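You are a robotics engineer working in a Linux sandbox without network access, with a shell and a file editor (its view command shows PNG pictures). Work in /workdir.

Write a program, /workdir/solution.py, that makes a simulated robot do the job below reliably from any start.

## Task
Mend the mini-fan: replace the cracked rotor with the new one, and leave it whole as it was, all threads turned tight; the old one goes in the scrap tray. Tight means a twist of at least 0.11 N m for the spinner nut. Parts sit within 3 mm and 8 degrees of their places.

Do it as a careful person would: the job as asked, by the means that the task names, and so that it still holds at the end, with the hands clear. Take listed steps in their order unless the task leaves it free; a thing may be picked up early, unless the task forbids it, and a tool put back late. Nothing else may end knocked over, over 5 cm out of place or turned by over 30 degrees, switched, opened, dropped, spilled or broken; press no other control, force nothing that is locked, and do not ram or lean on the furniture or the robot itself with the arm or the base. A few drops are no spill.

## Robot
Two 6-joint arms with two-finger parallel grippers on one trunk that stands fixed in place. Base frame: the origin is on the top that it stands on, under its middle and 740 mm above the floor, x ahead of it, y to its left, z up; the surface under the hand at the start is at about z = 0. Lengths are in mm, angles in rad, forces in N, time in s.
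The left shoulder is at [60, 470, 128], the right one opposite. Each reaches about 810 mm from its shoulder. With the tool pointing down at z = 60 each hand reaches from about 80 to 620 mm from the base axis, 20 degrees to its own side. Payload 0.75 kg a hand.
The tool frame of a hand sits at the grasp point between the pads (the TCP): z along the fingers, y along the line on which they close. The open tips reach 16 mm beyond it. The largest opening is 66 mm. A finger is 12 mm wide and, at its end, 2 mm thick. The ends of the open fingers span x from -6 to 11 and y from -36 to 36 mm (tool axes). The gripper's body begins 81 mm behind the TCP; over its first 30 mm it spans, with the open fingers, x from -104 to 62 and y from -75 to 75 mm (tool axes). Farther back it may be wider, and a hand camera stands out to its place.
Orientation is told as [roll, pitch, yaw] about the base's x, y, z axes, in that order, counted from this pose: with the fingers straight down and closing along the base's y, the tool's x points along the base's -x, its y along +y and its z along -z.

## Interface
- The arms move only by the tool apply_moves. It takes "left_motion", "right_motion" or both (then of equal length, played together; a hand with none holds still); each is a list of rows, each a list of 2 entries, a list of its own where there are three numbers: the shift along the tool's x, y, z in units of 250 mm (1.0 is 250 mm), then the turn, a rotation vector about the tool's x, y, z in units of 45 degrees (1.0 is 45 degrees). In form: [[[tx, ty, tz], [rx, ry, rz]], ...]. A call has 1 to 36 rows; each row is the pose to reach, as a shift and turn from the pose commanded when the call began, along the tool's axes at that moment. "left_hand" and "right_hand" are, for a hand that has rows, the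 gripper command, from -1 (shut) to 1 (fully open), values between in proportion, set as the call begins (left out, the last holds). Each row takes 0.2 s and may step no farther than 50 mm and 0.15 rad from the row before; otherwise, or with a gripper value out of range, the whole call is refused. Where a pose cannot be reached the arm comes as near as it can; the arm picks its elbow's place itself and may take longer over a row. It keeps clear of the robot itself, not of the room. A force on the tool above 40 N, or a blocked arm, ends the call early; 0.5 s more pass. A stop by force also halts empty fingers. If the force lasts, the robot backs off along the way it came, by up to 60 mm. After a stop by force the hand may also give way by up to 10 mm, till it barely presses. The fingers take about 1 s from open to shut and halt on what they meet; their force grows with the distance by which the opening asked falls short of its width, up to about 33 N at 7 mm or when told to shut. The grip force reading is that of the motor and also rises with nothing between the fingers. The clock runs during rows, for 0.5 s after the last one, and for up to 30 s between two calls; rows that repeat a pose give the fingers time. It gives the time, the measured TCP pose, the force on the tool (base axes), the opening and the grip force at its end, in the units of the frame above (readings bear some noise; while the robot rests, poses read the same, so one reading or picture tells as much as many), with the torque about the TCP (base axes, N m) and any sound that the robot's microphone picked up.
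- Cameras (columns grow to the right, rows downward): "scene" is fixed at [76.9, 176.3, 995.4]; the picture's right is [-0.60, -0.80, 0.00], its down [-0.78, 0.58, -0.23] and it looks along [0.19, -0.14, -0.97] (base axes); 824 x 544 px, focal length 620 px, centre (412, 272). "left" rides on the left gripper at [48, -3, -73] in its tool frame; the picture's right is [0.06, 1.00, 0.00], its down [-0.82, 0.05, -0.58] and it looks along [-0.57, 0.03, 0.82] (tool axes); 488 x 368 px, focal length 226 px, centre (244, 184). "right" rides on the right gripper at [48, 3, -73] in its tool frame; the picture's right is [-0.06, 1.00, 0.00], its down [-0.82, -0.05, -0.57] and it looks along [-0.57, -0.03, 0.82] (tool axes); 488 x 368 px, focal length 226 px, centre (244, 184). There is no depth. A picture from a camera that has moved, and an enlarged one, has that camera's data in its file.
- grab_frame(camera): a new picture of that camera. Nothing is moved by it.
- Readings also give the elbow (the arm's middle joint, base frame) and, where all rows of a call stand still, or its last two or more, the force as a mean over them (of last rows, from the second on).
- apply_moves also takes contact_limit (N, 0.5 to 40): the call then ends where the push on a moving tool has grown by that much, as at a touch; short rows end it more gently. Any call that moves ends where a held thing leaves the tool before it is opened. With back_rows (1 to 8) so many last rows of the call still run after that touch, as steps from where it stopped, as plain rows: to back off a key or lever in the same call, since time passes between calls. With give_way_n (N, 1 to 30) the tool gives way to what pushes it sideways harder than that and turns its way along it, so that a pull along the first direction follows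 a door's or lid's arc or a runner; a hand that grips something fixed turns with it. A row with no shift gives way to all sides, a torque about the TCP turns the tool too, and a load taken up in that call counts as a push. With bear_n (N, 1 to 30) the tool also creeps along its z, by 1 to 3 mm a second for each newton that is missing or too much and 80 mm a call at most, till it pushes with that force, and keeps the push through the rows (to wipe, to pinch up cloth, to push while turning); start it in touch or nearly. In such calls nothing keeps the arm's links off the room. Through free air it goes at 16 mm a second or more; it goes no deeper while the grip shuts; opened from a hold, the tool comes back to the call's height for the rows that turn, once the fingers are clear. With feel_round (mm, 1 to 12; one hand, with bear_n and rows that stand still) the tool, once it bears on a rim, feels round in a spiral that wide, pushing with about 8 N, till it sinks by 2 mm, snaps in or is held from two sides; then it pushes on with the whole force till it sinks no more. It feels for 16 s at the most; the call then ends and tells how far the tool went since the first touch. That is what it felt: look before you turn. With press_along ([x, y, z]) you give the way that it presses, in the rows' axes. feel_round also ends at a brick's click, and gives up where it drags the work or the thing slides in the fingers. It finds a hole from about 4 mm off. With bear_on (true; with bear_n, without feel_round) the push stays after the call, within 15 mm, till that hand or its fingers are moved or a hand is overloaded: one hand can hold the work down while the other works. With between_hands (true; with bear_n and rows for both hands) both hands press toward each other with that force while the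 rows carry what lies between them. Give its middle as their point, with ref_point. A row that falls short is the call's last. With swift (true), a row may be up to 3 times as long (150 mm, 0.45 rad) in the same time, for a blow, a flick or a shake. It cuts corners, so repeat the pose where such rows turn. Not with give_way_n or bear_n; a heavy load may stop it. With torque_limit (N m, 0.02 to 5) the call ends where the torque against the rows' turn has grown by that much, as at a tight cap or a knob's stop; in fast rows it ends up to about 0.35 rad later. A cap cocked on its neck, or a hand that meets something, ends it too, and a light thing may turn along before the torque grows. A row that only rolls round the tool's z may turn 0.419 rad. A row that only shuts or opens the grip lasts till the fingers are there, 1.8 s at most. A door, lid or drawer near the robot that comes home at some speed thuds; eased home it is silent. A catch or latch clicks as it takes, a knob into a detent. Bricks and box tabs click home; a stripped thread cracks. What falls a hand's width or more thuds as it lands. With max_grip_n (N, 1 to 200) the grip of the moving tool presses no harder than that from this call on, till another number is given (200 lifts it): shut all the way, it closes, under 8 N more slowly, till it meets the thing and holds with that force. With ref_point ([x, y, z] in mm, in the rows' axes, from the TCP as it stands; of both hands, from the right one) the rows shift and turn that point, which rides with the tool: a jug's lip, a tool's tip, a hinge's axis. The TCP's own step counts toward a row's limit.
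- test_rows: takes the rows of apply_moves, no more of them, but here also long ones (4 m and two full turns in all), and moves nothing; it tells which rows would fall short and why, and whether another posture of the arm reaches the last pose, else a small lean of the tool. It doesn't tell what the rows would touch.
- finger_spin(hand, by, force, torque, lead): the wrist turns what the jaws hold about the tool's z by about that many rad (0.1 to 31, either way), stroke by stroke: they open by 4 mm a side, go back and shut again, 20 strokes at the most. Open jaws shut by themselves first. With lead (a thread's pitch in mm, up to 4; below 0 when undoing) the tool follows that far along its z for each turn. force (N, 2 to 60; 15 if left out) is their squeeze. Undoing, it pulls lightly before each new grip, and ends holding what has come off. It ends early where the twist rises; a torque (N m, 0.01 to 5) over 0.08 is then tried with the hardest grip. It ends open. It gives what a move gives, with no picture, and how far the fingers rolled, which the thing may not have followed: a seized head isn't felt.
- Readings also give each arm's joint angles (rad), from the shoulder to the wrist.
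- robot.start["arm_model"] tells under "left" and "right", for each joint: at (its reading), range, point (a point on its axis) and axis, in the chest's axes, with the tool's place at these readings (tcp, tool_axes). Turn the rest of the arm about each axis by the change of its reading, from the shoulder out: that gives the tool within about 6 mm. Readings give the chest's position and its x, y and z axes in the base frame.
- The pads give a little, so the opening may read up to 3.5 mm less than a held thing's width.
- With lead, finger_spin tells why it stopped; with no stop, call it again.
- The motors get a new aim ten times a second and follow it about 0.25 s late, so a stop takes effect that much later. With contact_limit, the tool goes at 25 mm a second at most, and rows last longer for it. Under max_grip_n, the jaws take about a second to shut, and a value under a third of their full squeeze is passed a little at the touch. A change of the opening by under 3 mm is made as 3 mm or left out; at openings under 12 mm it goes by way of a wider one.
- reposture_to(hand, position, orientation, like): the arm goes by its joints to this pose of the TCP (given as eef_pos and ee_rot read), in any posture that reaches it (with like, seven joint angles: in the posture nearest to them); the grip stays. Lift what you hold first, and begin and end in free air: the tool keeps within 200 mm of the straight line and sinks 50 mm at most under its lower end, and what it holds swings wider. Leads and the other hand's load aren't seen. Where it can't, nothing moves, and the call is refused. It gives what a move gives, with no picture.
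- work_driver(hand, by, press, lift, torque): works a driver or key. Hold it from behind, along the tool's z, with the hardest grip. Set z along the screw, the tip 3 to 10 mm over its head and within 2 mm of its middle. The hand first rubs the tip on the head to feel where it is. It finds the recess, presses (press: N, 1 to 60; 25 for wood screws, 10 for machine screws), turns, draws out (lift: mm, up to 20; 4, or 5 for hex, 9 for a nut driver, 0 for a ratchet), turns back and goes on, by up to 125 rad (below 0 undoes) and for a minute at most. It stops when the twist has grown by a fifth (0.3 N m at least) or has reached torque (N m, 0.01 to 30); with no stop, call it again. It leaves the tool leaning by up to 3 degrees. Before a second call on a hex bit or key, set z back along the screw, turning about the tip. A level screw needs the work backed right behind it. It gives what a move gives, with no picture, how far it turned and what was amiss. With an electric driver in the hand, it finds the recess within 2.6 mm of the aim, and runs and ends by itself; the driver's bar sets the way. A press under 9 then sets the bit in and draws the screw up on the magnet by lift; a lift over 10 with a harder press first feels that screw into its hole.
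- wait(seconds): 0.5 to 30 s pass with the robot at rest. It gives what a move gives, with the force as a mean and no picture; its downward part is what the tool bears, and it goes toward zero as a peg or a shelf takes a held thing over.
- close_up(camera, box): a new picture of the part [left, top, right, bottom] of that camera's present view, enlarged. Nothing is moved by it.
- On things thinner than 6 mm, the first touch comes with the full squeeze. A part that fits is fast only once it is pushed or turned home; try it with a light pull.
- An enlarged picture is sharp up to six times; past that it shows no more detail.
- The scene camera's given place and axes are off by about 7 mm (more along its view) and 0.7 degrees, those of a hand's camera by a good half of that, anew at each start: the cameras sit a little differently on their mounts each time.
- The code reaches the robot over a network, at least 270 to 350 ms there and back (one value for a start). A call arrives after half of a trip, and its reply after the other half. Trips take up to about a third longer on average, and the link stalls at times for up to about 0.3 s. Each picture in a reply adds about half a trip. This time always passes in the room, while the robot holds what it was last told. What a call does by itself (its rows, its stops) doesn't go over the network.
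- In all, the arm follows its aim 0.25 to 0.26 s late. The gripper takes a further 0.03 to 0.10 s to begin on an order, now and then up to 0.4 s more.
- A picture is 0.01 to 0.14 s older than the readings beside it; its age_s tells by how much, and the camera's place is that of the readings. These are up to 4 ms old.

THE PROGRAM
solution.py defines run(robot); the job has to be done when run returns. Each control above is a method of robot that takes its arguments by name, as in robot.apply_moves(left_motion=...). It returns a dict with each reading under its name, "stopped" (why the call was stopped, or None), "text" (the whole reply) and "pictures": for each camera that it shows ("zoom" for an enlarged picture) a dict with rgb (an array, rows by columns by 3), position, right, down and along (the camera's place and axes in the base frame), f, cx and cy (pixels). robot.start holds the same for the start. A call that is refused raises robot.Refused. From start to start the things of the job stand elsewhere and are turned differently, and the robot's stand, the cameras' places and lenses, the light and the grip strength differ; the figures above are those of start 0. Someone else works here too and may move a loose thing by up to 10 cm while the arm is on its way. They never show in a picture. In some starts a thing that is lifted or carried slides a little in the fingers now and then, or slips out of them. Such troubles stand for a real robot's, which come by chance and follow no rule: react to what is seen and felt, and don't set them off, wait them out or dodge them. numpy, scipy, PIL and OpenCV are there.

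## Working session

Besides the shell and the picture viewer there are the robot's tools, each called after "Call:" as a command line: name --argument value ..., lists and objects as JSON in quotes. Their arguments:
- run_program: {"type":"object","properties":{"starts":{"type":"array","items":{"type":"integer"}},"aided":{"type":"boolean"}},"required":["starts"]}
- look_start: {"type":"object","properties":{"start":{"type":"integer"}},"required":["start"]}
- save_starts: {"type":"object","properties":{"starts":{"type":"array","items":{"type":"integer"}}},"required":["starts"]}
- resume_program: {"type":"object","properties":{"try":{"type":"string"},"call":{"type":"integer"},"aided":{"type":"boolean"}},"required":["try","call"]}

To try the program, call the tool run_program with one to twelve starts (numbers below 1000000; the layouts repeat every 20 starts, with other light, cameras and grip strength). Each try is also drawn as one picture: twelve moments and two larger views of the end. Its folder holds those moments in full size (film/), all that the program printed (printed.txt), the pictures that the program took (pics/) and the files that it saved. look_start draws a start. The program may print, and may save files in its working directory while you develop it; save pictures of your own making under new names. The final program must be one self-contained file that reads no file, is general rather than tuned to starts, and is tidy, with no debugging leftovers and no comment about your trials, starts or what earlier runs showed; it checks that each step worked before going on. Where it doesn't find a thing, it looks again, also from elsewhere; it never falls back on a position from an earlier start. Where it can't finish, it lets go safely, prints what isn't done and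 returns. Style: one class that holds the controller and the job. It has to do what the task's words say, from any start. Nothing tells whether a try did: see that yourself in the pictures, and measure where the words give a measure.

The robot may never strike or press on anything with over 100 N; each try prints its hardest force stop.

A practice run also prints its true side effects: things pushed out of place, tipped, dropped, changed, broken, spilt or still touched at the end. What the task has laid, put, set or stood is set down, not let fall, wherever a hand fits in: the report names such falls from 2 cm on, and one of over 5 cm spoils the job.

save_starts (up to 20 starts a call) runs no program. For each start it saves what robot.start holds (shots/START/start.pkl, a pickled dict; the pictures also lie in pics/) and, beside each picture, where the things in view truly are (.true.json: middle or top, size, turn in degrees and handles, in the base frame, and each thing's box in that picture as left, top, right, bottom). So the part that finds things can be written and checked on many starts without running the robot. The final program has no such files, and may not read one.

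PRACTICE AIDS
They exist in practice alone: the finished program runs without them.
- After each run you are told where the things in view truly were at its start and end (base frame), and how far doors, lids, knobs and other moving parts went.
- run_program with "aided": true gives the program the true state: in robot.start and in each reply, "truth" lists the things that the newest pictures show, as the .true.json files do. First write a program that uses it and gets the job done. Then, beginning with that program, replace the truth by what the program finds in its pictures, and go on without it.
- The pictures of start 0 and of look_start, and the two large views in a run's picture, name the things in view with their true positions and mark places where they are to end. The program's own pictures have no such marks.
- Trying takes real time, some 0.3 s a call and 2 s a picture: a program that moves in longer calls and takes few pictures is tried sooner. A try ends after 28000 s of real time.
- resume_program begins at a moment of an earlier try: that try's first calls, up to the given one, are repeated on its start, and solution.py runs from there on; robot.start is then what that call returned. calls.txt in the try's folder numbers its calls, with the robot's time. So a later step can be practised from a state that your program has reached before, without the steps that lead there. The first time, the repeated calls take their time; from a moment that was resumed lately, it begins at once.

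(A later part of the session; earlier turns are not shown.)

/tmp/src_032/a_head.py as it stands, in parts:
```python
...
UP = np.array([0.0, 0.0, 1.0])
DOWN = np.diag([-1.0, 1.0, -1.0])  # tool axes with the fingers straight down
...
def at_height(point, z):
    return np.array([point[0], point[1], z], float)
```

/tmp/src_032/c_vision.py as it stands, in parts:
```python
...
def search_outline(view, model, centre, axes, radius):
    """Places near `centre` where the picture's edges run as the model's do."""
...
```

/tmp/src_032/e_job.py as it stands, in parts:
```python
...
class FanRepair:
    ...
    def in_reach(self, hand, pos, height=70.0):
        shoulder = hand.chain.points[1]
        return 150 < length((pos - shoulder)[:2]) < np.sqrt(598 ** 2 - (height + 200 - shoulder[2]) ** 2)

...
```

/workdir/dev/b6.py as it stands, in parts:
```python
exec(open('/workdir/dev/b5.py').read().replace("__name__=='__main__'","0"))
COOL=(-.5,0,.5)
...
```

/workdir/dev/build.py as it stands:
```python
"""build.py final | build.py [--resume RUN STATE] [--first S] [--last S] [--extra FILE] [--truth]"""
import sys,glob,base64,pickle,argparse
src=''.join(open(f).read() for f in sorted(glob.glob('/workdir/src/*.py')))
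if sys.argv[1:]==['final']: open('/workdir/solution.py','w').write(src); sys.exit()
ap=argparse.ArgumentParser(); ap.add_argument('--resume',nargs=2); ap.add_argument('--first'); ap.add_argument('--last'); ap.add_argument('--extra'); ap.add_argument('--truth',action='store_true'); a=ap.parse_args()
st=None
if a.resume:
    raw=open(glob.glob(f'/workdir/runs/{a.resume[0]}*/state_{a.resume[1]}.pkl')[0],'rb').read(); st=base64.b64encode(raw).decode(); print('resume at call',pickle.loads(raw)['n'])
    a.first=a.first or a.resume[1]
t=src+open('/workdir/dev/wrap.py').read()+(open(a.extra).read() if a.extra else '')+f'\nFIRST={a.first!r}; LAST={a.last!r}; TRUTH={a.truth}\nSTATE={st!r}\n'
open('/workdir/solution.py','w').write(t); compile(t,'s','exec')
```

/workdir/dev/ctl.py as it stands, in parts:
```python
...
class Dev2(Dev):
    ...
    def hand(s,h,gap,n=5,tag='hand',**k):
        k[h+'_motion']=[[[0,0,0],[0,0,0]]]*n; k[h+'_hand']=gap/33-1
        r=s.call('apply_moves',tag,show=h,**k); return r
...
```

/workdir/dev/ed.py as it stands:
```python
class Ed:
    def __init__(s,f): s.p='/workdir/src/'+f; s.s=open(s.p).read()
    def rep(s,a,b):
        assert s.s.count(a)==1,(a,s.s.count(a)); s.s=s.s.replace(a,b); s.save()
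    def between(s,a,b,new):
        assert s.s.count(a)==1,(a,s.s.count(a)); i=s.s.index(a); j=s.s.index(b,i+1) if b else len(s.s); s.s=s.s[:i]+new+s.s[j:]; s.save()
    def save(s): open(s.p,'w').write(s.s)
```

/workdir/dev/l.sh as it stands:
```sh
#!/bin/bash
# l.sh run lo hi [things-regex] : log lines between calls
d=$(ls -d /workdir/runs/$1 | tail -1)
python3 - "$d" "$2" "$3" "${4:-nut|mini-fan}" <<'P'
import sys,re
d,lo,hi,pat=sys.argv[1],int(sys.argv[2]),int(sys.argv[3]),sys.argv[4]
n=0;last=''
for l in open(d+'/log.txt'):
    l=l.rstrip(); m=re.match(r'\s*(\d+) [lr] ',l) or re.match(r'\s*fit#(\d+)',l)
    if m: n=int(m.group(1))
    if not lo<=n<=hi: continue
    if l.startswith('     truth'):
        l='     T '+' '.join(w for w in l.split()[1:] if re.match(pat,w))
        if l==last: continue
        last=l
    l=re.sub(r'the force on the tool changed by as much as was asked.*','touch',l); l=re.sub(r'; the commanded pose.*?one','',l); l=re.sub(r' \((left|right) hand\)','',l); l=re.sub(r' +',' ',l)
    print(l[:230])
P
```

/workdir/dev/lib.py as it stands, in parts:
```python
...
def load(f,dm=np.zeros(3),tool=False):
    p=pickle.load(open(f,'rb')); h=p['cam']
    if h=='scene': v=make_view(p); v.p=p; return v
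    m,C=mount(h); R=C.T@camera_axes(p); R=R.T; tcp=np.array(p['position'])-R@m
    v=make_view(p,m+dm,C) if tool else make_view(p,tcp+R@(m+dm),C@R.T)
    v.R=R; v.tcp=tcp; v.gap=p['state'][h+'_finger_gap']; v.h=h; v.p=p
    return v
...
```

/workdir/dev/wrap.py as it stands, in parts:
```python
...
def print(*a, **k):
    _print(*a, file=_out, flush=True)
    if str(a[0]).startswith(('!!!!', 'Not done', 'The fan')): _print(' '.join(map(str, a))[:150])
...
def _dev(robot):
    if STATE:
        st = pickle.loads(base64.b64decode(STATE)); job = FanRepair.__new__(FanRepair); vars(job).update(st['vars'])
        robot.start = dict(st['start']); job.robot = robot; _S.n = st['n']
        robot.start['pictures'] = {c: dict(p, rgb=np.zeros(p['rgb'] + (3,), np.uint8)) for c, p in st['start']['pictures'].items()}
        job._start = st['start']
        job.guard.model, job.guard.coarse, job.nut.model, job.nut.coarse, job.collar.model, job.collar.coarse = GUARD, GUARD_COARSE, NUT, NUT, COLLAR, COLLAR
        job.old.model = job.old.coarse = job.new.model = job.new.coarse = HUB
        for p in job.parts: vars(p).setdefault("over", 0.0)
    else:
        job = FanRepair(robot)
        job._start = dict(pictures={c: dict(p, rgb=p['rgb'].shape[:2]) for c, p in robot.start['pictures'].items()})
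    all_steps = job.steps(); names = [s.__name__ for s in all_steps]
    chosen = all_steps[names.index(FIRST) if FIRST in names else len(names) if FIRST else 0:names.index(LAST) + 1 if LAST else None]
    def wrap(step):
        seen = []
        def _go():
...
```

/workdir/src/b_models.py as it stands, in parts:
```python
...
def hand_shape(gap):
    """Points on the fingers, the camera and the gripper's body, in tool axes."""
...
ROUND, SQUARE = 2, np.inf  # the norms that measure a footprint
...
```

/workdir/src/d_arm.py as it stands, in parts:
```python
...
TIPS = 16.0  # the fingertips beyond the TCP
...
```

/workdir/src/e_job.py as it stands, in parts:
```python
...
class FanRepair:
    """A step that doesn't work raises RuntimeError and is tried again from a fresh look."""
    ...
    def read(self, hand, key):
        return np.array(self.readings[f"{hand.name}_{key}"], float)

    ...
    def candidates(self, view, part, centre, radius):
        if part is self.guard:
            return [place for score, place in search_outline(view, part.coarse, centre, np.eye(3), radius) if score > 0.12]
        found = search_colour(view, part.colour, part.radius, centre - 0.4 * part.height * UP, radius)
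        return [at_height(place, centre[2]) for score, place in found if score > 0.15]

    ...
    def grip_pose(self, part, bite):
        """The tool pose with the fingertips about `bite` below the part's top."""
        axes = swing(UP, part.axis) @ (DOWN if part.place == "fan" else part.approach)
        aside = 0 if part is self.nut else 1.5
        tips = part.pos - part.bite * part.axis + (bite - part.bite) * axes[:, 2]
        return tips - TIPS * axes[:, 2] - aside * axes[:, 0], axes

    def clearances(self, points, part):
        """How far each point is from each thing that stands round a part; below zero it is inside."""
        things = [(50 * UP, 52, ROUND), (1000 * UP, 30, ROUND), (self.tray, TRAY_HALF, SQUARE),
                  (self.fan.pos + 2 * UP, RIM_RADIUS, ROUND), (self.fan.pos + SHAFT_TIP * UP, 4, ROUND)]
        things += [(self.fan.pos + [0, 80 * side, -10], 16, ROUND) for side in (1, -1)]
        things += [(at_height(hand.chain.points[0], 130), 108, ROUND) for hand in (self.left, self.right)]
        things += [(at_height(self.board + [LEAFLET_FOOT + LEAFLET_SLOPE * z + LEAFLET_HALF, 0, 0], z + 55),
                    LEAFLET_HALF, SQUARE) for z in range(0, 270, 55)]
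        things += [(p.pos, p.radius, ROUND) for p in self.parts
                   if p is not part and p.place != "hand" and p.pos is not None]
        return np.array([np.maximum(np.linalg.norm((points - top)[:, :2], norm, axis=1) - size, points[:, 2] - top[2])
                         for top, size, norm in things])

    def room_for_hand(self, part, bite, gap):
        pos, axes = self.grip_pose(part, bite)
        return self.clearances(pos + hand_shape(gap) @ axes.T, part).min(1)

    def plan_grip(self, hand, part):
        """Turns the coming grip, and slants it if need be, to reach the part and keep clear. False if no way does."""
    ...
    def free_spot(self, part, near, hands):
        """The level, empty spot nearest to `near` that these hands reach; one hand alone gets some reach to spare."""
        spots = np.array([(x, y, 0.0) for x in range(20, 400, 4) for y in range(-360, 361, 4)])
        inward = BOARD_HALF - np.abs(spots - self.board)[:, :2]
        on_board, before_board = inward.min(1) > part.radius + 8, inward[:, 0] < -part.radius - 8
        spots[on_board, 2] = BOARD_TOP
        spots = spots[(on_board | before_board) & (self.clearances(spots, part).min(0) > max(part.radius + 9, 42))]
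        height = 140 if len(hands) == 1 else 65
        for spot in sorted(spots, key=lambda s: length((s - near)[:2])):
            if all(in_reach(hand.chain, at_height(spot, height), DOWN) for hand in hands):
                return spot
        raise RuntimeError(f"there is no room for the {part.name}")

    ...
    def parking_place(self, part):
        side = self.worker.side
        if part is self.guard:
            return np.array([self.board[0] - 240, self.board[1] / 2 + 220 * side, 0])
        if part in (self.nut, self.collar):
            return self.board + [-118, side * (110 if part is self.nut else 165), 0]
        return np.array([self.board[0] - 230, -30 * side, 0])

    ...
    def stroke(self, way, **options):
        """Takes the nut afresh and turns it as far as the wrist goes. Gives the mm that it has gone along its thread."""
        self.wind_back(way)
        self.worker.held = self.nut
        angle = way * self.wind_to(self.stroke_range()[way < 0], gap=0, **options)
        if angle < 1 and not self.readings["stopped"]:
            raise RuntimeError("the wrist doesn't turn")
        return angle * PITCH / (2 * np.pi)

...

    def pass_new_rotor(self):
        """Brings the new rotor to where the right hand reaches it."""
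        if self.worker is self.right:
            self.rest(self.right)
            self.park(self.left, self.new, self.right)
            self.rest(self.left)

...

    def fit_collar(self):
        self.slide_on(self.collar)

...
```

```bash
cd /workdir && sed -i 's/vars(p).setdefault("over", 0.0)/vars(p).setdefault("approach", DOWN)/' dev/wrap.py && python3 - <<'E'
exec(open('/workdir/dev/ed.py').read())
e=Ed('e_job.py')
e.rep('''            return [place for score, place in search_outline(view, part.coarse, centre, np.eye(3), radius) if score > 0.12]
''','''            found = search_outline(view, part.coarse, centre, np.eye(3), radius)
            return [place for score, place in found if score > 0.12]
''')
e.rep('''"""Takes the nut afresh and turns it as far as the wrist goes. Gives the mm that it has gone along its thread."""''','''"""Takes the nut afresh and turns it as far as the wrist goes. Gives its travel along the thread."""''')
E
cat > /tmp/plan.py <<'E'
import pickle,glob,time
for f in sorted(glob.glob('/workdir/src/*.py')): exec(compile(open(f).read(),f,'exec'))
np.set_printoptions(precision=1,suppress=True,linewidth=200)
def job(run,state):
    st=pickle.load(open(f'/workdir/runs/{run}/state_{state}.pkl','rb')); j=FanRepair.__new__(FanRepair); vars(j).update(st['vars'])
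    for p in j.parts: vars(p).setdefault('approach',DOWN)
    return j
def desc(a):
    return f'{np.arctan2(-a[0,1],a[1,1]):+.1f}/{np.degrees(np.arccos(-a[2,2])):02.0f}'
if __name__=='__main__':
    j=job('032_start26','fit_collar'); print(j.fan.pos,j.tray,[(p.name,p.place,p.pos) for p in j.parts])
    for part in (j.collar,):
        for x in range(300,20,-20):
            o=f'{x:4d} '
            for y in range(0,-300,-20):
                part.pos=np.array([x,y,16.]); t=time.process_time(); ok=j.plan_grip(j.worker,part); dt=time.process_time()-t
                c=j.clearances(part.pos[None]-8*UP,part).min()
                o+='    #    ' if c<10 else (f' {desc(part.approach)}'+('!' if j.room_for_hand(part,6,42).min()<3 else ' ')) if ok else '    -    '
            print(o)
    print(dt)
    for run in sorted(glob.glob('/workdir/runs/03[12]_*')):
        run=run.split('/')[-1]
        try: j=job(run,'pass_new_rotor')
        except Exception: continue
        o=f'{run} fan{j.fan.pos[:2]} {j.worker.name}'
        seq=([(j.new,2)] if j.worker is j.right else [])+[(j.guard,1),(j.nut,1),(j.collar,1)]+([(j.old,2)] if j.worker is j.left else [])
        for p,n in seq:
            p.place='hand'; p.pos=j.free_spot(p,j.parking_place(p),(j.worker,j.helper)[:n])+p.height*UP; p.place='loose'
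        for p,n in seq:
            j.plan_grip(j.right if p is j.old else j.worker,p); o+=f' {p.name[:3]}{p.pos}{desc(p.approach)}'
        if j.worker is j.left: j.plan_grip(j.left,j.new); o+=f' new{j.new.pos}{desc(j.new.approach)}'
        print(o.replace('. ',' ').replace('.]',']'))
E
python3 /tmp/plan.py
```

```text
[304.8 -14.1  91.7] [ 304. -282.   36.] [('guard', 'loose', array([  68.8, -227.5,   40.1])), ('nut', 'loose', array([ 188.8, -126. ,   20.2])), ('collar', 'loose', array([ 230.9, -166.2,   14.8])), ('cracked rotor', 'tray', array([ 304.2, -281.7,   35. ])), ('new rotor', 'fan', array([304.9, -13.9,  86.3]))]
 300     #        #        #        #        #        #     +1.2/24  +0.9/14  +1.5/00  +1.5/00!    #        #        #        #        #    
 280     #        #        #        #        #        #     +0.9/14  +0.9/14  +1.5/00  +1.5/00!    #        #        #        #        #    
 260     #        #        #        #        #     +0.9/24  +0.9/14  +0.9/00  +1.5/00  +1.5/00!    #        #        #        #        #    
 240     #        #        #        #     +0.9/24  +0.6/14  +0.9/00  +0.6/00  +1.5/00  +1.5/00!    #        #        #        #        #    
 220     #        #     +0.3/24  +0.3/24  +0.3/14  +0.9/00  +0.6/00  -0.6/00  +1.5/00  -1.2/00     #        #        #        #        #    
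 200  -0.0/14  -0.0/14  -0.0/14  -0.0/14  +0.6/00  +0.9/00     #        #     -0.9/00  -0.6/00  -0.3/00  -0.0/24  -0.0/24  -0.0/24  -0.0/24 
 180  -0.0/00  -0.0/00  -0.0/00  -0.0/00  +0.9/00  -0.9/00     #        #     +1.5/00  -0.0/00  -0.0/00  -0.0/00  -0.0/00  -0.0/00  -0.0/00 
 160  -0.0/00  -0.0/00  -0.0/00  -0.0/00  -0.0/00  -0.3/00  -0.0/00  -0.0/00  +0.3/00  +0.3/00  +0.3/00  -0.0/00! -0.0/00! -0.3/00  -0.3/00 
 140  -0.0/00  -0.0/00  -0.0/00  -0.0/00  -0.0/00  -0.0/00  -0.0/00  +0.6/00  +0.9/00     #        #        #        #        #     -0.6/00!
 120  -0.0/00  -0.0/00  -0.0/00  -0.0/00  -0.0/00  -0.0/00  +0.6/00  +0.9/00     #        #        #        #        #        #        #    
 100  -0.0/00  -0.3/00  -0.3/00  -0.3/00  -0.3/00  -0.0/00  +0.9/00  +1.2/00     #        #        #        #        #        #        #    
  80     -        -        -     -0.6/00  -0.6/00  +0.3/00  +1.2/00  +1.2/00!    #        #        #        #        #        #        #    
  60     #        -        -        -     -0.9/00  -0.6/00  +1.5/14  -0.9/00!    #        #        #        #        #        #        #    
  40     #        #        #        -     +1.5/24! +1.5/24  +1.5/14  -0.6/00!    #        #        #        #        #        #        #    
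0.04166605400000023
031_start12 fan[355.8  40.6] left gua[116 240  42]-0.0/00 nut[236 152  22]-0.0/00 col[236 212  16]-0.0/00 cra[124 -32  24]-0.0/00 new[372.8 262.1  32 ]-0.0/00
031_start16 fan[353.8 -56 ] right new[124  32  24]-0.0/00 gua[ 112 -248   42]-0.0/00 nut[ 236 -164   22]-0.0/00 col[ 288 -188   16]+0.9/00
031_start4 fan[354   -7.4] right new[124  32  24]-0.0/00 gua[ 112 -224   42]-0.0/00 nut[ 236 -116   22]-0.0/00 col[ 288 -144   16]+0.9/00
031_start7 fan[357.2 141.8] left gua[116 284  42]+0.3/00 nut[240 252  22]-0.0/00 col[236 360  16]-0.0/00 cra[128 -32  24]-0.0/00 new[338 321  32]-0.0/00
032_start20 fan[356.8  92.5] left gua[116 268  42]-0.0/00 nut[240 184  22]+0.9/00 col[184 168   8]+0.6/00 cra[128 -32  24]-0.0/00 new[300.6 275.5  32 ]-0.0/00
032_start22 fan[354.6  42.1] left gua[116 240  42]-0.0/00 nut[236 144  22]+0.3/00 col[176 136   8]-0.3/00 cra[124 -32  24]-0.0/00 new[292.6 240.7  32 ]-0.0/00
032_start23 fan[355.4  34.7] left gua[116 236  42]-0.0/00 nut[236 144  22]-0.0/00 col[236 204  16]-0.0/00 cra[124 -32  24]-0.0/00 new[442.4 259.5  32 ]-0.0/00
032_start25 fan[305.8  38.7] left gua[ 64 240  42]-0.0/00 nut[188 148  22]-0.0/00 col[188 208  16]-0.0/00 cra[  80 -100   24]+0.3/00 new[284.5 270.2  32 ]-0.0/00
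032_start26 fan[305.9 -14.7] right new[ 80 100  24]+0.3/00 gua[  64 -228   42]-0.0/00 nut[ 188 -124   22]-0.0/00 col[ 240 -152   16]+0.9/00
032_start28 fan[353   36.4] left gua[112 240  42]-0.0/00 nut[236 148  22]-0.0/00 col[236 208  16]-0.0/00 cra[124 -32  24]-0.0/00 new[335.4 256.8  32 ]-0.0/00
032_start29 fan[304.2  -9.7] right new[ 80 100  24]+0.3/00 gua[  64 -224   42]-0.0/00 nut[ 188 -120   22]-0.0/00 col[ 240 -148   16]+0.9/00
032_start30 fan[354.7  40 ] left gua[116 240  42]-0.0/00 nut[236 152  22]-0.0/00 col[292 164  16]-0.9/00 cra[124 -32  24]-0.0/00 new[303.2 275.5  32 ]-0.0/00
032_start31 fan[354.4  -5.4] right new[124  32  24]-0.0/00 gua[ 116 -224   42]-0.0/00 nut[ 236 -116   22]-0.0/00 col[ 236 -176   16]-0.0/00
032_start33 fan[356.3  43.3] left gua[116 240  42]-0.0/00 nut[240 152  22]-0.0/00 col[240 212  16]-0.0/00 cra[128 -32  24]-0.0/00 new[351.4 267.5  32 ]-0.0/00
032_start34 fan[365.1  46.4] left gua[124 244  42]-0.0/00 nut[248 156  22]-0.0/00 col[248 216  16]-0.0/00 cra[136 -32  24]-0.0/00 new[370.1 272.8  32 ]-0.0/00
```

```bash
cd /workdir && python3 - <<'E'
exec(open('/workdir/dev/ed.py').read())
e=Ed('e_job.py')
e.rep('(1000 * UP, 30, ROUND)','(1000 * UP, 22, ROUND)')
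e.rep('''        spots = spots[(on_board | before_board) & (self.clearances(spots, part).min(0) > max(part.radius + 9, 42))]
''','''        spots = spots[(on_board | before_board) & (self.clearances(spots, part).min(0) > max(part.radius + 9, 26))]
        shape = hand_shape(part.width + 16) @ DOWN.T + (part.height - part.bite + TIPS) * UP
''')
e.rep('''            if all(in_reach(hand.chain, at_height(spot, height), DOWN) for hand in hands):
''','''            if (all(in_reach(hand.chain, at_height(spot, height), DOWN) for hand in hands)
                    and self.clearances(spot + shape, part).min() > 8):
''')
E
python3 /tmp/plan.py | tail -21; python3 dev/build.py --resume 032_start26 fit_collar --last fit_collar --truth
```

```text
 120  -0.0/00  -0.0/00  -0.0/00  -0.0/00  -0.0/00  -0.0/00  +0.6/00  +0.9/00     #        #        #        #        #        #        #    
 100  -0.0/00  -0.0/00  -0.0/00  -0.0/00  -0.0/00  -0.0/00  +0.9/00  +1.2/00     #        #        #        #        #        #        #    
  80     -        -     -0.6/00  -0.6/00  -0.3/00  +0.3/00  +1.2/00  +1.5/00!    #        #        #        #        #        #        #    
  60     #        -        -        -     -0.6/00  +0.3/00  +1.5/14  -0.9/00!    #        #        #        #        #        #        #    
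  40     #        #        #        -     +1.5/24! +0.3/00  +1.5/14  -0.6/00!    #        #        #        #        #        #        #    
0.041110223000000445
031_start12 fan[355.8  40.6] left gua[116 240  42]-0.0/00 nut[236 152  22]-0.0/00 col[236 204  16]-0.0/00 cra[124 -32  24]-0.0/00 new[372.8 262.1  32 ]-0.0/00
031_start16 fan[353.8 -56 ] right new[124  32  24]-0.0/00 gua[ 112 -248   42]-0.0/00 nut[ 236 -164   22]-0.0/00 col[ 272 -188   16]-0.0/00
031_start4 fan[354   -7.4] right new[124  32  24]-0.0/00 gua[ 112 -224   42]-0.0/00 nut[ 236 -116   22]-0.0/00 col[ 268 -144   16]-0.9/00
031_start7 fan[357.2 141.8] left gua[116 276  42]-0.0/00 nut[240 252  22]-0.0/00 col[240 308  16]-0.0/00 cra[128 -32  24]-0.0/00 new[338 321  32]-0.0/00
032_start20 fan[356.8  92.5] left gua[116 268  42]-0.0/00 nut[236 184  22]+0.9/00 col[240 136  16]-0.6/00 cra[128 -32  24]-0.0/00 new[300.6 275.5  32 ]-0.0/00
032_start22 fan[354.6  42.1] left gua[116 240  42]-0.0/00 nut[236 140  22]-0.0/00 col[164 124   8]-0.3/00 cra[124 -32  24]-0.0/00 new[292.6 240.7  32 ]-0.0/00
032_start23 fan[355.4  34.7] left gua[116 236  42]-0.0/00 nut[236 144  22]-0.0/00 col[236 200  16]-0.0/00 cra[124 -32  24]-0.0/00 new[442.4 259.5  32 ]-0.0/00
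032_start25 fan[305.8  38.7] left gua[ 64 240  42]-0.0/00 nut[188 148  22]-0.0/00 col[188 204  16]-0.0/00 cra[  80 -100   24]+0.3/00 new[284.5 270.2  32 ]-0.0/00
032_start26 fan[305.9 -14.7] right new[ 80 100  24]+0.3/00 gua[  64 -228   42]-0.0/00 nut[ 188 -124   22]-0.0/00 col[ 220 -152   16]-0.9/00
032_start28 fan[353   36.4] left gua[112 240  42]-0.0/00 nut[236 148  22]-0.0/00 col[236 200  16]-0.0/00 cra[124 -32  24]-0.0/00 new[335.4 256.8  32 ]-0.0/00
032_start29 fan[304.2  -9.7] right new[ 80 100  24]+0.3/00 gua[  64 -224   42]-0.0/00 nut[ 188 -120   22]-0.0/00 col[ 220 -148   16]-0.9/00
032_start30 fan[354.7  40 ] left gua[116 240  42]-0.0/00 nut[236 152  22]-0.3/00 col[236 104  16]-0.6/00 cra[124 -32  24]-0.0/00 new[303.2 275.5  32 ]-0.0/00
032_start31 fan[354.4  -5.4] right new[124  32  24]-0.0/00 gua[ 116 -224   42]-0.0/00 nut[ 236 -116   22]-0.0/00 col[ 236 -172   16]-0.0/00
032_start33 fan[356.3  43.3] left gua[116 240  42]-0.0/00 nut[240 152  22]-0.0/00 col[240 208  16]-0.0/00 cra[128 -32  24]-0.0/00 new[351.4 267.5  32 ]-0.0/00
032_start34 fan[365.1  46.4] left gua[124 244  42]-0.0/00 nut[248 156  22]-0.0/00 col[248 212  16]-0.0/00 cra[136 -32  24]-0.0/00 new[370.1 272.8  32 ]-0.0/00
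resume at call 191
```

```bash
cd /workdir && python3 - <<'E'
exec(open('/workdir/dev/ed.py').read())
e=Ed('e_job.py')
e.rep('max(part.radius + 9, 26))]','part.radius + 9)]')
e.rep('self.board + [-118, side * (110 if part is self.nut else 165), 0]','self.board + [-120, side * (100 if part is self.nut else 160), 0]')
E
python3 /tmp/plan.py | tail -15; python3 dev/build.py --resume 032_start26 fit_collar --last fit_collar --truth; ls runs/032_start26 | head -30
```

```text
031_start12 fan[355.8  40.6] left gua[116 240  42]-0.0/00 nut[236 140  22]-0.0/00 col[236 200  16]-0.0/00 cra[124 -32  24]-0.0/00 new[372.8 262.1  32 ]-0.0/00
031_start16 fan[353.8 -56 ] right new[124  32  24]-0.0/00 gua[ 112 -248   42]-0.0/00 nut[ 232 -156   22]-0.0/00 col[ 232 -216   16]-0.3/00
031_start4 fan[354   -7.4] right new[124  32  24]-0.0/00 gua[ 112 -224   42]-0.0/00 nut[ 232 -108   22]-0.0/00 col[ 264 -144   16]-0.9/00
031_start7 fan[357.2 141.8] left gua[116 276  42]-0.0/00 nut[236 240  22]-0.0/00 col[236 300  16]-0.0/00 cra[128 -32  24]-0.0/00 new[338 321  32]-0.0/00
032_start20 fan[356.8  92.5] left gua[116 268  42]-0.0/00 nut[236 184  22]+0.9/00 col[236 136  16]-0.6/00 cra[128 -32  24]-0.0/00 new[300.6 275.5  32 ]-0.0/00
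032_start22 fan[354.6  42.1] left gua[116 240  42]-0.0/00 nut[236 140  22]-0.0/00 col[164 124   8]-0.3/00 cra[124 -32  24]-0.0/00 new[292.6 240.7  32 ]-0.0/00
032_start23 fan[355.4  34.7] left gua[116 236  42]-0.0/00 nut[236 136  22]-0.0/00 col[236 196  16]-0.0/00 cra[124 -32  24]-0.0/00 new[442.4 259.5  32 ]-0.0/00
032_start25 fan[305.8  38.7] left gua[ 64 240  42]-0.0/00 nut[184 140  22]-0.0/00 col[184 200  16]-0.0/00 cra[  80 -100   24]+0.3/00 new[284.5 270.2  32 ]-0.0/00
032_start26 fan[305.9 -14.7] right new[ 80 100  24]+0.3/00 gua[  64 -228   42]-0.0/00 nut[ 184 -116   22]-0.0/00 col[ 216 -152   16]-0.9/00
032_start28 fan[353   36.4] left gua[112 240  42]-0.0/00 nut[232 136  22]-0.0/00 col[232 196  16]-0.0/00 cra[124 -32  24]-0.0/00 new[335.4 256.8  32 ]-0.0/00
032_start29 fan[304.2  -9.7] right new[ 80 100  24]+0.3/00 gua[  64 -224   42]-0.0/00 nut[ 184 -108   22]-0.0/00 col[ 212 -148   16]-0.9/00
032_start30 fan[354.7  40 ] left gua[116 240  42]-0.0/00 nut[236 140  22]-0.0/00 col[232 192  16]+0.3/00 cra[124 -32  24]-0.0/00 new[303.2 275.5  32 ]-0.0/00
032_start31 fan[354.4  -5.4] right new[124  32  24]-0.0/00 gua[ 116 -224   42]-0.0/00 nut[ 236 -104   22]-0.0/00 col[ 236 -164   16]-0.0/00
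032_start33 fan[356.3  43.3] left gua[116 240  42]-0.0/00 nut[236 144  22]-0.0/00 col[236 204  16]-0.0/00 cra[128 -32  24]-0.0/00 new[351.4 267.5  32 ]-0.0/00
032_start34 fan[365.1  46.4] left gua[124 244  42]-0.0/00 nut[244 148  22]-0.0/00 col[244 208  16]-0.0/00 cra[136 -32  24]-0.0/00 new[370.1 272.8  32 ]-0.0/00
resume at call 191
calls.txt
dbg.pkl
film
film.png
log.txt
pics
printed.txt
solution.py
state_end.pkl
state_fit_collar.pkl
state_fit_new_rotor.pkl
state_pass_new_rotor.pkl
state_remove_collar.pkl
state_remove_guard.pkl
state_remove_nut.pkl
state_remove_old_rotor.pkl
state_steady_fan.pkl
state_survey.pkl
```

Call:
resume_program --try "032_start26" --call 191 --aided true

```text
start 26: the program ran to its end; ended at 446 s after 45 calls; force stops 0; side effects: fan body is still touched; picture: runs/035_start26/film.png
truly, at the start (base frame, mm): new rotor middle [335.0, 219.0, 20.0], turned -135.0 degrees; brass collar middle [305.0, -10.0, 92.0], turned -90.0 degrees; spinner nut middle [305.0, -10.0, 104.0], turned -90.0 degrees; fan guard middle [305.0, -10.0, 110.0], turned -90.0 degrees; cracked rotor middle [308.0, -10.0, 76.0], turned -90.0 degrees; scrap tray top [305.0, -275.0, 12.0], turned -90.0 degrees; mini-fan middle [305.0, -10.0, 57.0], turned -90.0 degrees; scrap tray middle [305.0, -275.0, 22.0], turned -90.0 degrees; brown project board middle [305.0, -20.0, 11.0], turned -90.0 degrees; leaflet middle [564.0, -10.0, 133.0], turned -90.0 degrees
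truly, at the end (base frame, mm): new rotor middle [306.0, -11.0, 76.0], turned -137.0 degrees; brass collar middle [304.0, -8.0, 92.0], turned -84.0 degrees; spinner nut middle [188.0, -121.0, 16.0], turned -177.0 degrees; fan guard middle [67.0, -221.0, 21.0], turned -89.0 degrees; cracked rotor middle [308.0, -280.0, 24.0], turned -92.0 degrees; scrap tray top [308.0, -281.0, 12.0], turned -89.0 degrees; mini-fan middle [304.0, -8.0, 57.0], turned -92.0 degrees; brown project board middle [305.0, -21.0, 11.0], turned -90.0 degrees; leaflet middle [564.0, -10.0, 133.0], turned -90.0 degrees; scrap tray middle [308.0, -281.0, 22.0], turned -89.0 degrees
The fan is mended, and the cracked rotor lies in the scrap tray.
```

```bash
cd /workdir && dev/l.sh 035_start26 190 240 'collar' | cut -c1-170; python3 - <<'E'
import pickle,glob,numpy as np
for d in sorted(glob.glob('/workdir/runs/03[012]_*')):
    D=pickle.load(open(d+'/dbg.pkl','rb')); last=None; o=''
    for n,c,k,r in D['log']:
        t=r.get('truth'); t=t['things'] if isinstance(t,dict) else t
        for x in t or []:
            if x['name']=='scrap tray' and 'centre' in x:
                p=(tuple(x['centre']),x['yaw'])
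                if p!=last: o+=f' #{n}{p}'
                last=p
    print(d.split('/')[-1],o)
E
```

```text
192 r move<reach<travel p=[ 232.1 -164.6 137.8] e=[1. 0.1 5.5] q6=-0.48 F=[3.4 3.7 0.5] Mz=-0.04 gap=65.8
193 r move<reach<travel p=[ 231.9 -166.1 80.6] e=[ 0.8 -1.4 -0.2] q6=-0.49 F=[-0.7 0.5 2.2] Mz=-0.04 gap=65.8
 T collar[256,-85,12]y-98t0
 fit#194 COLLAR s=0.46/36 pos=[ 223.3 -207.8 14.6] d=[-4.7 0.4 -0.2] ax=[0.3 0.2] tool=[42.9 5.1 65.7] lean=[-0.2 -0.7]
 fit#194 COLLAR s=0.46/36 pos=[ 223.2 -207.8 14. ] d=[ 0.2 0.4 -0.8] ax=[0.3 0.3] tool=[42.8 5.2 66.2] lean=[-0.3 -0.7]
 fit#194 COLLAR s=0.16/17 pos=[ 226.4 -186. 14.5] d=[-0.6 -3.5 -0.3] ax=[-0.1 -2. ] tool=[20.9 3.4 65.7] lean=[ 2. -0.4]
195 r move<reach<travel p=[ 230. -168.7 133.2] e=[-1.9 -2.6 0.9] q6=-0.48 F=[-0.2 0.3 -2.5] Mz=0.0 gap=65.8
196 r move<reach<travel p=[ 241.2 -110.7 134.6] e=[1.1 0.6 2.3] q6=0.27 F=[1.3 3.2 0.3] Mz=0.0 gap=65.8
197 r move<reach<travel p=[ 240.5 -109.4 74.7] e=[ 0.4 1.9 -0.4] q6=0.32 F=[ 0. -0.4 1.9] Mz=0.02 gap=65.8
 fit#198 COLLAR s=0.95/117 pos=[260.9 -92.3 11.4] d=[ 2. 2. -3.4] ax=[-1.9 -0.2] tool=[ 1.7 -5.8 68. ] lean=[-22. 0.9]
199 r move<reach<travel p=[ 239.9 -109.9 131.1] e=[-0.6 -0.5 -1.2] q6=0.29 F=[-0.3 0. -2.3] Mz=0.0 gap=65.8
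200 r move<reach<travel p=[ 253.1 -100.8 130.7] e=[-0.3 0.1 -1.6] q6=0.28 F=[-0.2 -2.9 -0.4] Mz=-0.01 gap=41.6
201 r move<reach<travel p=[256.1 -99.6 34. ] e=[2.7 1.3 0.8] q6=0.36 F=[-0.4 0.7 2. ] Mz=0.0 gap=41.6
 fit#202 COLLAR s=1.00/122 pos=[261.2 -93. 12.8] d=[ 0.3 -0.7 1.4] ax=[-0.9 0.7] tool=[ 1.8 -0. 22.8] lean=[-24.8 -0.4]
203 r move<straddle<grasp p=[257.3 -98. 23. ] e=[-0.6 -1.1 1. ] q6=0.34 F=[-3.3 -5.6 5. ] Mz=-0.02 gap=41.9
204 r set_gap<shut_on<grasp p=[260.6 -98.9 23.1] q6=0.33 F=[-0.7 -3.2 4.7] Mz=-0.01 gap=23.0
205 r move<reach<take p=[ 245. -113.8 67.6] e=[-2.1 0.3 -1.2] q6=0.33 F=[ 2.4 4. -1.7] Mz=0.01 gap=23.0
206 r move<reach<travel p=[ 243.3 -115.9 134. ] e=[-1.7 -2.1 -0.3] q6=0.29 F=[ 0.5 1.7 -2.6] Mz=0.0 gap=23.0
207 r move<reach<travel p=[ 180. -174.2 135.4] e=[1. 1.8 1.1] q6=1.58 F=[ 1.4 2.6 -0.9] Mz=0.06 gap=23.0
208 r move<reach<travel p=[ 177.5 -176.8 56.1] e=[-1.5 -0.8 -0.1] q6=1.72 F=[-0.2 0. 2.8] Mz=-0.06 gap=23.0
 T collar[179,-166,45]y-154t1
 fit#209 COLLAR s=1.00/93 pos=[ 182.5 -176.8 45.5] d=[ 0. 0. -0.4] ax=[-0.7 -0.1] tool=[-0.2 -0.1 11.7] lean=[-22.9 -0.3]
210 r move<touch_down<set_down p=[ 178. -175.5 46.4] e=[-1.1 0.5 -0.3] q6=1.71 F=[-0.4 -0.4 1.1] Mz=-0.03 gap=23.0 {'contact_limit': 8}
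211 r move<touch_down<set_down p=[ 180.3 -173.5 23.7] e=[ 1.2 2.5 13. ] q6=1.76 F=[ 1. -0.4 0.3] Mz=0.07 gap=23.0 {'contact_limit': 4} stopped in row 11: touch
212 r move<release<set_down p=[ 179.6 -172.4 24.3] e=[-0.7 1.1 0.6] q6=1.76 F=[-1. -1.7 -0.6] Mz=0.03 gap=38.0
213 r move<reach<release p=[ 169.2 -168.3 48.6] e=[-0.1 4.1 0.4] q6=1.74 F=[ 0.3 0.7 -3. ] Mz=0.05 gap=38.0
214 r move<reach<travel p=[ 168.7 -167.7 75.9] e=[-0.5 0.6 1.9] q6=1.69 F=[ 1. -0.5 -2.8] Mz=0.06 gap=38.0
215 r move<reach<travel p=[ 186. -175.2 77.6] e=[-0.2 -0.5 -1.4] q6=2.01 F=[-1.9 -1.7 -0.7] Mz=0.02 gap=66.0
 T collar[180,-163,12]y-154t0
 fit#216 COLLAR s=1.00/103 pos=[ 180.3 -169.1 13.1] d=[-0.5 -0. 0.1] ax=[-3.5 3.8] tool=[ 8.4 0.4 63.9] lean=[ 5.1 -0.8]
217 r move<reach<travel p=[ 180.2 -169. 74. ] e=[ 0.9 -0.1 0. ] q6=2.43 F=[-0.9 -2.5 -0.3] Mz=0.0 gap=42.1
218 r move<reach<travel p=[ 179.9 -168.2 38.8] e=[0.6 0.7 1.7] q6=2.44 F=[0.3 0. 2.3] Mz=0.0 gap=42.1
 fit#219 COLLAR s=1.00/120 pos=[ 180.3 -170.6 14.6] d=[ 0. -1.5 1.5] ax=[-1.1 1.1] tool=[-0.1 -0.4 23.9] lean=[-3.3 1.3]
220 r move<straddle<grasp p=[ 181.1 -171.1 23.2] e=[ 0.4 0.7 -1.4] q6=2.35 F=[0.7 1.4 2.4] Mz=0.02 gap=41.9
221 r move<straddle<grasp p=[ 179.6 -171.7 25.4] e=[-1.1 0.1 0.8] q6=2.36 F=[ 2.2 3.4 -1.9] Mz=0.01 gap=42.1
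222 r set_gap<shut_on<grasp p=[ 179.3 -173.4 25.7] q6=2.36 F=[0.5 1.7 0.3] Mz=0.02 gap=24.8
223 r move<reach<take p=[ 178.3 -174.1 75.6] e=[ 0. -1.8 -0.1] q6=2.36 F=[-0.2 0.3 -3.3] Mz=-0.04 gap=24.8
224 r move<reach<travel p=[ 177.7 -173.9 133.6] e=[-0.6 0.2 -0.7] q6=2.37 F=[ 0.1 0.6 -2. ] Mz=0.0 gap=24.8
225 r move<reach<travel p=[307.6 -13.2 132. ] e=[ 0.3 0.9 -3.4] q6=1.06 F=[-3.8 -5.9 -3. ] Mz=-0.01 gap=24.8
 T collar[304,-8,119]y-87t1
 fit#226 COLLAR s=0.97/96 pos=[304.5 -13.4 121.4] d=[-0.4 -0.1 0.5] ax=[0.2 1.3] tool=[ 2.6 -0. 10.4] lean=[0.4 0.8]
 fit#227 RIM s=0.98/128 pos=[304.6 -13.6 91.9] d=[-0.1 0.4 0.2] ax=[-0. -0.] tool=[ 2.3 -0. 40. ] lean=[ 0.6 -0.5]
228 r move<line_up<enter_shaft p=[309.3 -13.8 124.2] e=[ 1.7 -0.1 -4.9] q6=1.05 F=[3.7 8.1 0.9] Mz=-0.03 gap=24.8
229 r move<line_up<enter_shaft p=[308.1 -14.2 127.1] e=[ 0.5 -0.5 -1. ] q6=1.05 F=[4.9 5.5 0.6] Mz=-0.01 gap=24.8
230 r move<press_to<enter_shaft p=[307. -13.1 120.3] e=[-0.6 0.6 4.2] q6=1.05 F=[4.8 3.9 0.5] Mz=0.06 gap=24.8
231 r move<press_to<slide_on p=[307.2 -13.2 112.7] e=[-0.4 0.5 9.6] q6=1.05 F=[-2. -2.5 8.6] Mz=0.0 gap=24.8
232 r move<release<slide_on p=[308.3 -12.9 109.2] e=[ 1.1 0.3 -3.5] q6=1.04 F=[ 0.9 -0.1 0.1] Mz=-0.01 gap=37.7
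233 r move<reach<release p=[307.8 -14.2 135.5] e=[-0.4 -0.6 0.3] q6=1.04 F=[ 0.1 0.7 -2.4] Mz=0.01 gap=37.7
234 r move<reach<travel p=[303.7 -13.6 135.9] e=[-0.9 0.1 3.4] q6=1.07 F=[-3. -6.5 -1.1] Mz=-0.01 gap=40.7
 T collar[304,-8,92]y-84t0
 fit#235 RIM s=1.00/146 pos=[304.5 -13.4 91.6] d=[-0.1 0.3 -0.3] ax=[-0. 0.1] tool=[-0.8 -0.1 44.4] lean=[-0.4 0.5]
 fit#236 COLLAR s=0.91/107 pos=[304.5 -13.1 94.2] d=[ 0. 0.2 -0. ] ax=[-0.4 0.1] tool=[-0.8 0.1 41.9] lean=[-0. 0.6]
The fan is mended, and the cracked rotor lies in the scrap tray.
calls 236 t 445.0
030_start1  #1((355.0, -225.0, 22.0), -90.0) #113((355.0, -224.0, 22.0), -90.0) #131((355.0, -224.0, 21.0), -90.0) #132((355.0, -224.0, 22.0), -90.0) #193((355.0, -224.0, 21.0), -90.0) #194((355.0, -224.0, 22.0), -90.0) #251((356.0, -224.0, 22.0), -90.0) #304((356.0, -224.0, 21.0), -90.0) #306((356.0, -224.0, 22.0), -90.0)
030_start16  #1((355.0, -325.0, 22.0), -90.0) #134((355.0, -326.0, 22.0), -90.0) #136((356.0, -326.0, 22.0), -90.0) #141((356.0, -325.0, 21.0), -90.0) #142((356.0, -326.0, 22.0), -90.0) #145((356.0, -325.0, 21.0), -90.0) #146((356.0, -325.0, 22.0), -90.0) #149((356.0, -325.0, 21.0), -90.0) #152((356.0, -325.0, 22.0), -90.0) #153((356.0, -325.0, 21.0), -90.0) #154((356.0, -325.0, 22.0), -90.0) #155((356.0, -325.0, 21.0), -90.0) #156((356.0, -325.0, 22.0), -90.0) #157((356.0, -325.0, 21.0), -90.0) #158((356.0, -325.0, 22.0), -90.0) #192((356.0, -326.0, 22.0), -90.0) #235((356.0, -326.0, 21.0), -90.0) #236((356.0, -326.0, 22.0), -90.0) #237((356.0, -326.0, 21.0), -90.0) #238((356.0, -326.0, 22.0), -90.0) #239((356.0, -326.0, 21.0), -90.0) #242((356.0, -326.0, 22.0), -90.0) #243((356.0, -326.0, 21.0), -90.0) #246((356.0, -326.0, 22.0), -90.0) #247((356.0, -326.0, 21.0), -90.0) #248((356.0, -326.0, 22.0), -90.0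) #249((356.0, -326.0, 21.0), -90.0) #250((356.0, -326.0, 22.0), -90.0) #251((356.0, -326.0, 21.0), -90.0) #252((356.0, -326.0, 22.0), -90.0) #310((357.0, -326.0, 22.0), -90.0) #318((357.0, -326.0, 21.0), -90.0) #319((357.0, -326.0, 22.0), -90.0)
030_start18  #1((355.0, -125.0, 22.0), -90.0) #59((355.0, -124.0, 22.0), -90.0) #180((356.0, -124.0, 22.0), -90.0) #190((356.0, -124.0, 21.0), -90.0) #191((356.0, -124.0, 22.0), -90.0) #199((356.0, -123.0, 22.0), -90.0) #209((356.0, -123.0, 21.0), -90.0) #210((356.0, -123.0, 22.0), -90.0) #290((356.0, -123.0, 21.0), -90.0) #291((356.0, -123.0, 22.0), -90.0)
030_start4  #1((355.0, -275.0, 22.0), -90.0) #200((356.0, -275.0, 22.0), -90.0) #244((356.0, -276.0, 22.0), -90.0)
031_start12  #1((355.0, -225.0, 22.0), -90.0) #80((355.0, -224.0, 22.0), -90.0) #104((356.0, -224.0, 22.0), -90.0) #244((356.0, -223.0, 22.0), -90.0) #251((356.0, -224.0, 22.0), -90.0) #256((356.0, -223.0, 22.0), -90.0) #288((356.0, -223.0, 21.0), -90.0) #290((356.0, -223.0, 22.0), -90.0)
031_start16  #1((355.0, -325.0, 22.0), -90.0) #110((355.0, -326.0, 22.0), -90.0) #139((356.0, -328.0, 22.0), -89.0) #187((356.0, -329.0, 22.0), -89.0) #188((357.0, -330.0, 22.0), -89.0) #189((357.0, -331.0, 22.0), -89.0) #200((357.0, -331.0, 21.0), -89.0) #201((357.0, -331.0, 22.0), -89.0) #286((358.0, -331.0, 22.0), -89.0) #301((358.0, -331.0, 21.0), -89.0) #302((358.0, -331.0, 22.0), -89.0)
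031_start4  #1((355.0, -275.0, 22.0), -90.0) #148((356.0, -278.0, 22.0), -89.0) #154((356.0, -279.0, 22.0), -89.0) #197((357.0, -280.0, 22.0), -89.0) #226((357.0, -280.0, 21.0), -89.0) #228((357.0, -280.0, 22.0), -89.0) #308((357.0, -281.0, 22.0), -89.0) #313((357.0, -281.0, 21.0), -89.0) #314((357.0, -280.0, 21.0), -89.0) #315((357.0, -280.0, 22.0), -89.0) #320((357.0, -281.0, 22.0), -89.0)
031_start7  #1((355.0, -125.0, 22.0), -90.0) #104((355.0, -124.0, 22.0), -90.0) #174((355.0, -124.0, 21.0), -90.0) #175((355.0, -124.0, 22.0), -90.0) #195((355.0, -124.0, 21.0), -90.0) #198((355.0, -124.0, 22.0), -90.0) #271((355.0, -123.0, 22.0), -90.0) #290((355.0, -123.0, 21.0), -90.0) #292((355.0, -123.0, 22.0), -90.0)
032_start20  #1((355.0, -175.0, 22.0), -90.0) #79((355.0, -174.0, 22.0), -90.0) #170((355.0, -174.0, 21.0), -90.0) #171((355.0, -174.0, 22.0), -90.0) #183((356.0, -174.0, 22.0), -90.0) #279((356.0, -174.0, 21.0), -90.0) #281((356.0, -174.0, 22.0), -90.0)
032_start22  #1((355.0, -225.0, 22.0), -90.0) #76((355.0, -224.0, 22.0), -90.0) #178((355.0, -224.0, 21.0), -90.0) #179((355.0, -224.0, 22.0), -90.0) #184((356.0, -224.0, 22.0), -90.0) #223((356.0, -223.0, 22.0), -90.0) #227((356.0, -224.0, 22.0), -90.0) #275((356.0, -223.0, 22.0), -90.0) #287((356.0, -223.0, 21.0), -90.0) #289((356.0, -223.0, 22.0), -90.0)
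032_start23  #1((355.0, -225.0, 22.0), -90.0) #135((355.0, -224.0, 22.0), -90.0) #210((355.0, -224.0, 21.0), -90.0) #211((355.0, -224.0, 22.0), -90.0) #256((356.0, -224.0, 22.0), -90.0) #298((356.0, -224.0, 21.0), -90.0) #299((356.0, -224.0, 22.0), -90.0)
032_start25  #1((305.0, -225.0, 22.0), -90.0) #109((305.0, -224.0, 22.0), -90.0) #204((305.0, -224.0, 21.0), -90.0) #207((305.0, -224.0, 22.0), -90.0) #281((305.0, -223.0, 22.0), -90.0) #291((305.0, -223.0, 21.0), -90.0) #294((305.0, -223.0, 22.0), -90.0)
032_start26  #1((305.0, -275.0, 22.0), -90.0) #135((305.0, -276.0, 22.0), -90.0) #142((308.0, -281.0, 22.0), -89.0)
032_start28  #1((355.0, -225.0, 22.0), -90.0) #86((355.0, -224.0, 22.0), -90.0) #155((356.0, -224.0, 21.0), -90.0) #156((356.0, -224.0, 22.0), -90.0) #178((356.0, -224.0, 21.0), -90.0) #179((356.0, -224.0, 22.0), -90.0) #301((356.0, -224.0, 21.0), -90.0) #303((356.0, -224.0, 22.0), -90.0) #307((356.0, -223.0, 22.0), -90.0)
032_start29  #1((305.0, -275.0, 22.0), -90.0) #125((305.0, -276.0, 22.0), -90.0) #146((307.0, -281.0, 22.0), -89.0) #221((307.0, -281.0, 21.0), -89.0) #222((307.0, -281.0, 22.0), -89.0) #262((308.0, -281.0, 22.0), -89.0) #288((308.0, -282.0, 22.0), -89.0) #326((308.0, -282.0, 21.0), -89.0) #328((308.0, -282.0, 22.0), -89.0)
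032_start30  #1((355.0, -225.0, 22.0), -90.0) #105((355.0, -224.0, 22.0), -90.0) #121((355.0, -224.0, 21.0), -90.0) #122((355.0, -224.0, 22.0), -90.0) #154((355.0, -224.0, 21.0), -90.0) #155((355.0, -224.0, 22.0), -90.0) #176((356.0, -224.0, 22.0), -90.0) #178((356.0, -224.0, 21.0), -90.0) #179((356.0, -224.0, 22.0), -90.0) #289((356.0, -224.0, 21.0), -90.0) #291((356.0, -224.0, 22.0), -90.0)
032_start31  #1((355.0, -275.0, 22.0), -90.0) #155((355.0, -276.0, 22.0), -90.0) #191((356.0, -276.0, 22.0), -90.0) #242((356.0, -276.0, 21.0), -90.0) #245((356.0, -276.0, 22.0), -90.0) #330((356.0, -276.0, 21.0), -90.0) #332((356.0, -276.0, 22.0), -90.0)
032_start33  #1((355.0, -225.0, 22.0), -90.0) #153((355.0, -224.0, 22.0), -90.0) #285((355.0, -224.0, 21.0), -90.0) #287((355.0, -224.0, 22.0), -90.0) #292((356.0, -224.0, 22.0), -90.0) #314((355.0, -224.0, 22.0), -90.0)
032_start34  #1((355.0, -225.0, 22.0), -90.0) #110((355.0, -224.0, 22.0), -90.0) #173((355.0, -224.0, 21.0), -90.0) #174((355.0, -224.0, 22.0), -90.0) #287((355.0, -224.0, 21.0), -90.0) #289((355.0, -224.0, 22.0), -90.0)
032_start35  #1((355.0, -225.0, 22.0), -90.0)
```

```bash
cd /workdir && python3 - <<'E'
exec(open('/workdir/dev/ed.py').read())
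e=Ed('e_job.py')
e.rep('self.board + [-120, side * (100 if part is self.nut else 160), 0]','self.board + [-122, side * (128 if part is self.nut else 70), 0]')
e.rep('''        things += [(at_height(hand.chain.points[0], 130), 108, ROUND) for hand in (self.left, self.right)]
''','''        things += [(at_height(hand.chain.points[0], 130), 108, ROUND) for hand in (self.left, self.right)]
        if self.fan.steadied:
            things.append((self.fan.pos + [0, 215 * self.helper.side, 200], 85, ROUND))
''')
E
python3 /tmp/plan.py | tail -15; python3 dev/build.py --truth
```

```text
031_start12 fan[355.8  40.6] left gua[116 240  42]-0.0/00 nut[236 168  22]-0.0/00 col[232 112  16]-0.0/00 cra[124 -32  24]-0.0/00 new[372.8 262.1  32 ]-0.0/00
031_start16 fan[353.8 -56 ] right new[124  32  24]-0.0/00 gua[ 112 -248   42]-0.0/00 nut[ 232 -184   22]-0.0/00 col[ 232 -124   16]-0.0/00
031_start4 fan[354   -7.4] right new[124  32  24]-0.0/00 gua[ 112 -224   42]-0.0/00 nut[ 232 -136   22]-0.0/00 col[232 -76  16]-0.0/00
031_start7 fan[357.2 141.8] left gua[116 276  42]-0.0/00 nut[236 268  22]-0.0/00 col[236 212  16]-0.0/00 cra[128 -32  24]-0.0/00 new[338 321  32]-0.0/00
032_start20 fan[356.8  92.5] left gua[116 268  42]-0.0/00 nut[236 184  22]+0.9/00 col[236 136  16]-0.6/00 cra[128 -32  24]-0.0/00 new[300.6 275.5  32 ]-0.0/00
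032_start22 fan[354.6  42.1] left gua[116 240  42]-0.0/00 nut[236 140  22]-0.0/00 col[164 112   8]-0.3/00 cra[124 -32  24]-0.0/00 new[292.6 240.7  32 ]-0.0/00
032_start23 fan[355.4  34.7] left gua[116 236  42]-0.0/00 nut[236 164  22]-0.0/00 col[232 104  16]-0.0/00 cra[124 -32  24]-0.0/00 new[442.4 259.5  32 ]-0.0/00
032_start25 fan[305.8  38.7] left gua[ 64 240  42]-0.0/00 nut[184 168  22]-0.0/00 col[184 108  16]-0.0/00 cra[  80 -100   24]+0.3/00 new[284.5 270.2  32 ]-0.0/00
032_start26 fan[305.9 -14.7] right new[ 80 100  24]+0.3/00 gua[  64 -228   42]-0.0/00 nut[ 184 -144   22]-0.0/00 col[184 -84  16]-0.0/00
032_start28 fan[353   36.4] left gua[112 240  42]-0.0/00 nut[232 164  22]-0.0/00 col[232 108  16]-0.0/00 cra[124 -32  24]-0.0/00 new[335.4 256.8  32 ]-0.0/00
032_start29 fan[304.2  -9.7] right new[ 80 100  24]+0.3/00 gua[  64 -224   42]-0.0/00 nut[ 184 -136   22]-0.0/00 col[184 -80  16]-0.0/00
032_start30 fan[354.7  40 ] left gua[116 240  42]-0.0/00 nut[236 168  22]-0.0/00 col[232 112  16]-0.0/00 cra[124 -32  24]-0.0/00 new[303.2 275.5  32 ]-0.0/00
032_start31 fan[354.4  -5.4] right new[124  32  24]-0.0/00 gua[ 116 -224   42]-0.0/00 nut[ 236 -132   22]-0.0/00 col[232 -76  16]-0.0/00
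032_start33 fan[356.3  43.3] left gua[116 240  42]-0.0/00 nut[236 172  22]-0.0/00 col[236 112  16]-0.0/00 cra[128 -32  24]-0.0/00 new[351.4 267.5  32 ]-0.0/00
032_start34 fan[365.1  46.4] left gua[124 244  42]-0.0/00 nut[244 176  22]-0.0/00 col[244 116  16]-0.0/00 cra[136 -32  24]-0.0/00 new[370.1 272.8  32 ]-0.0/00
```

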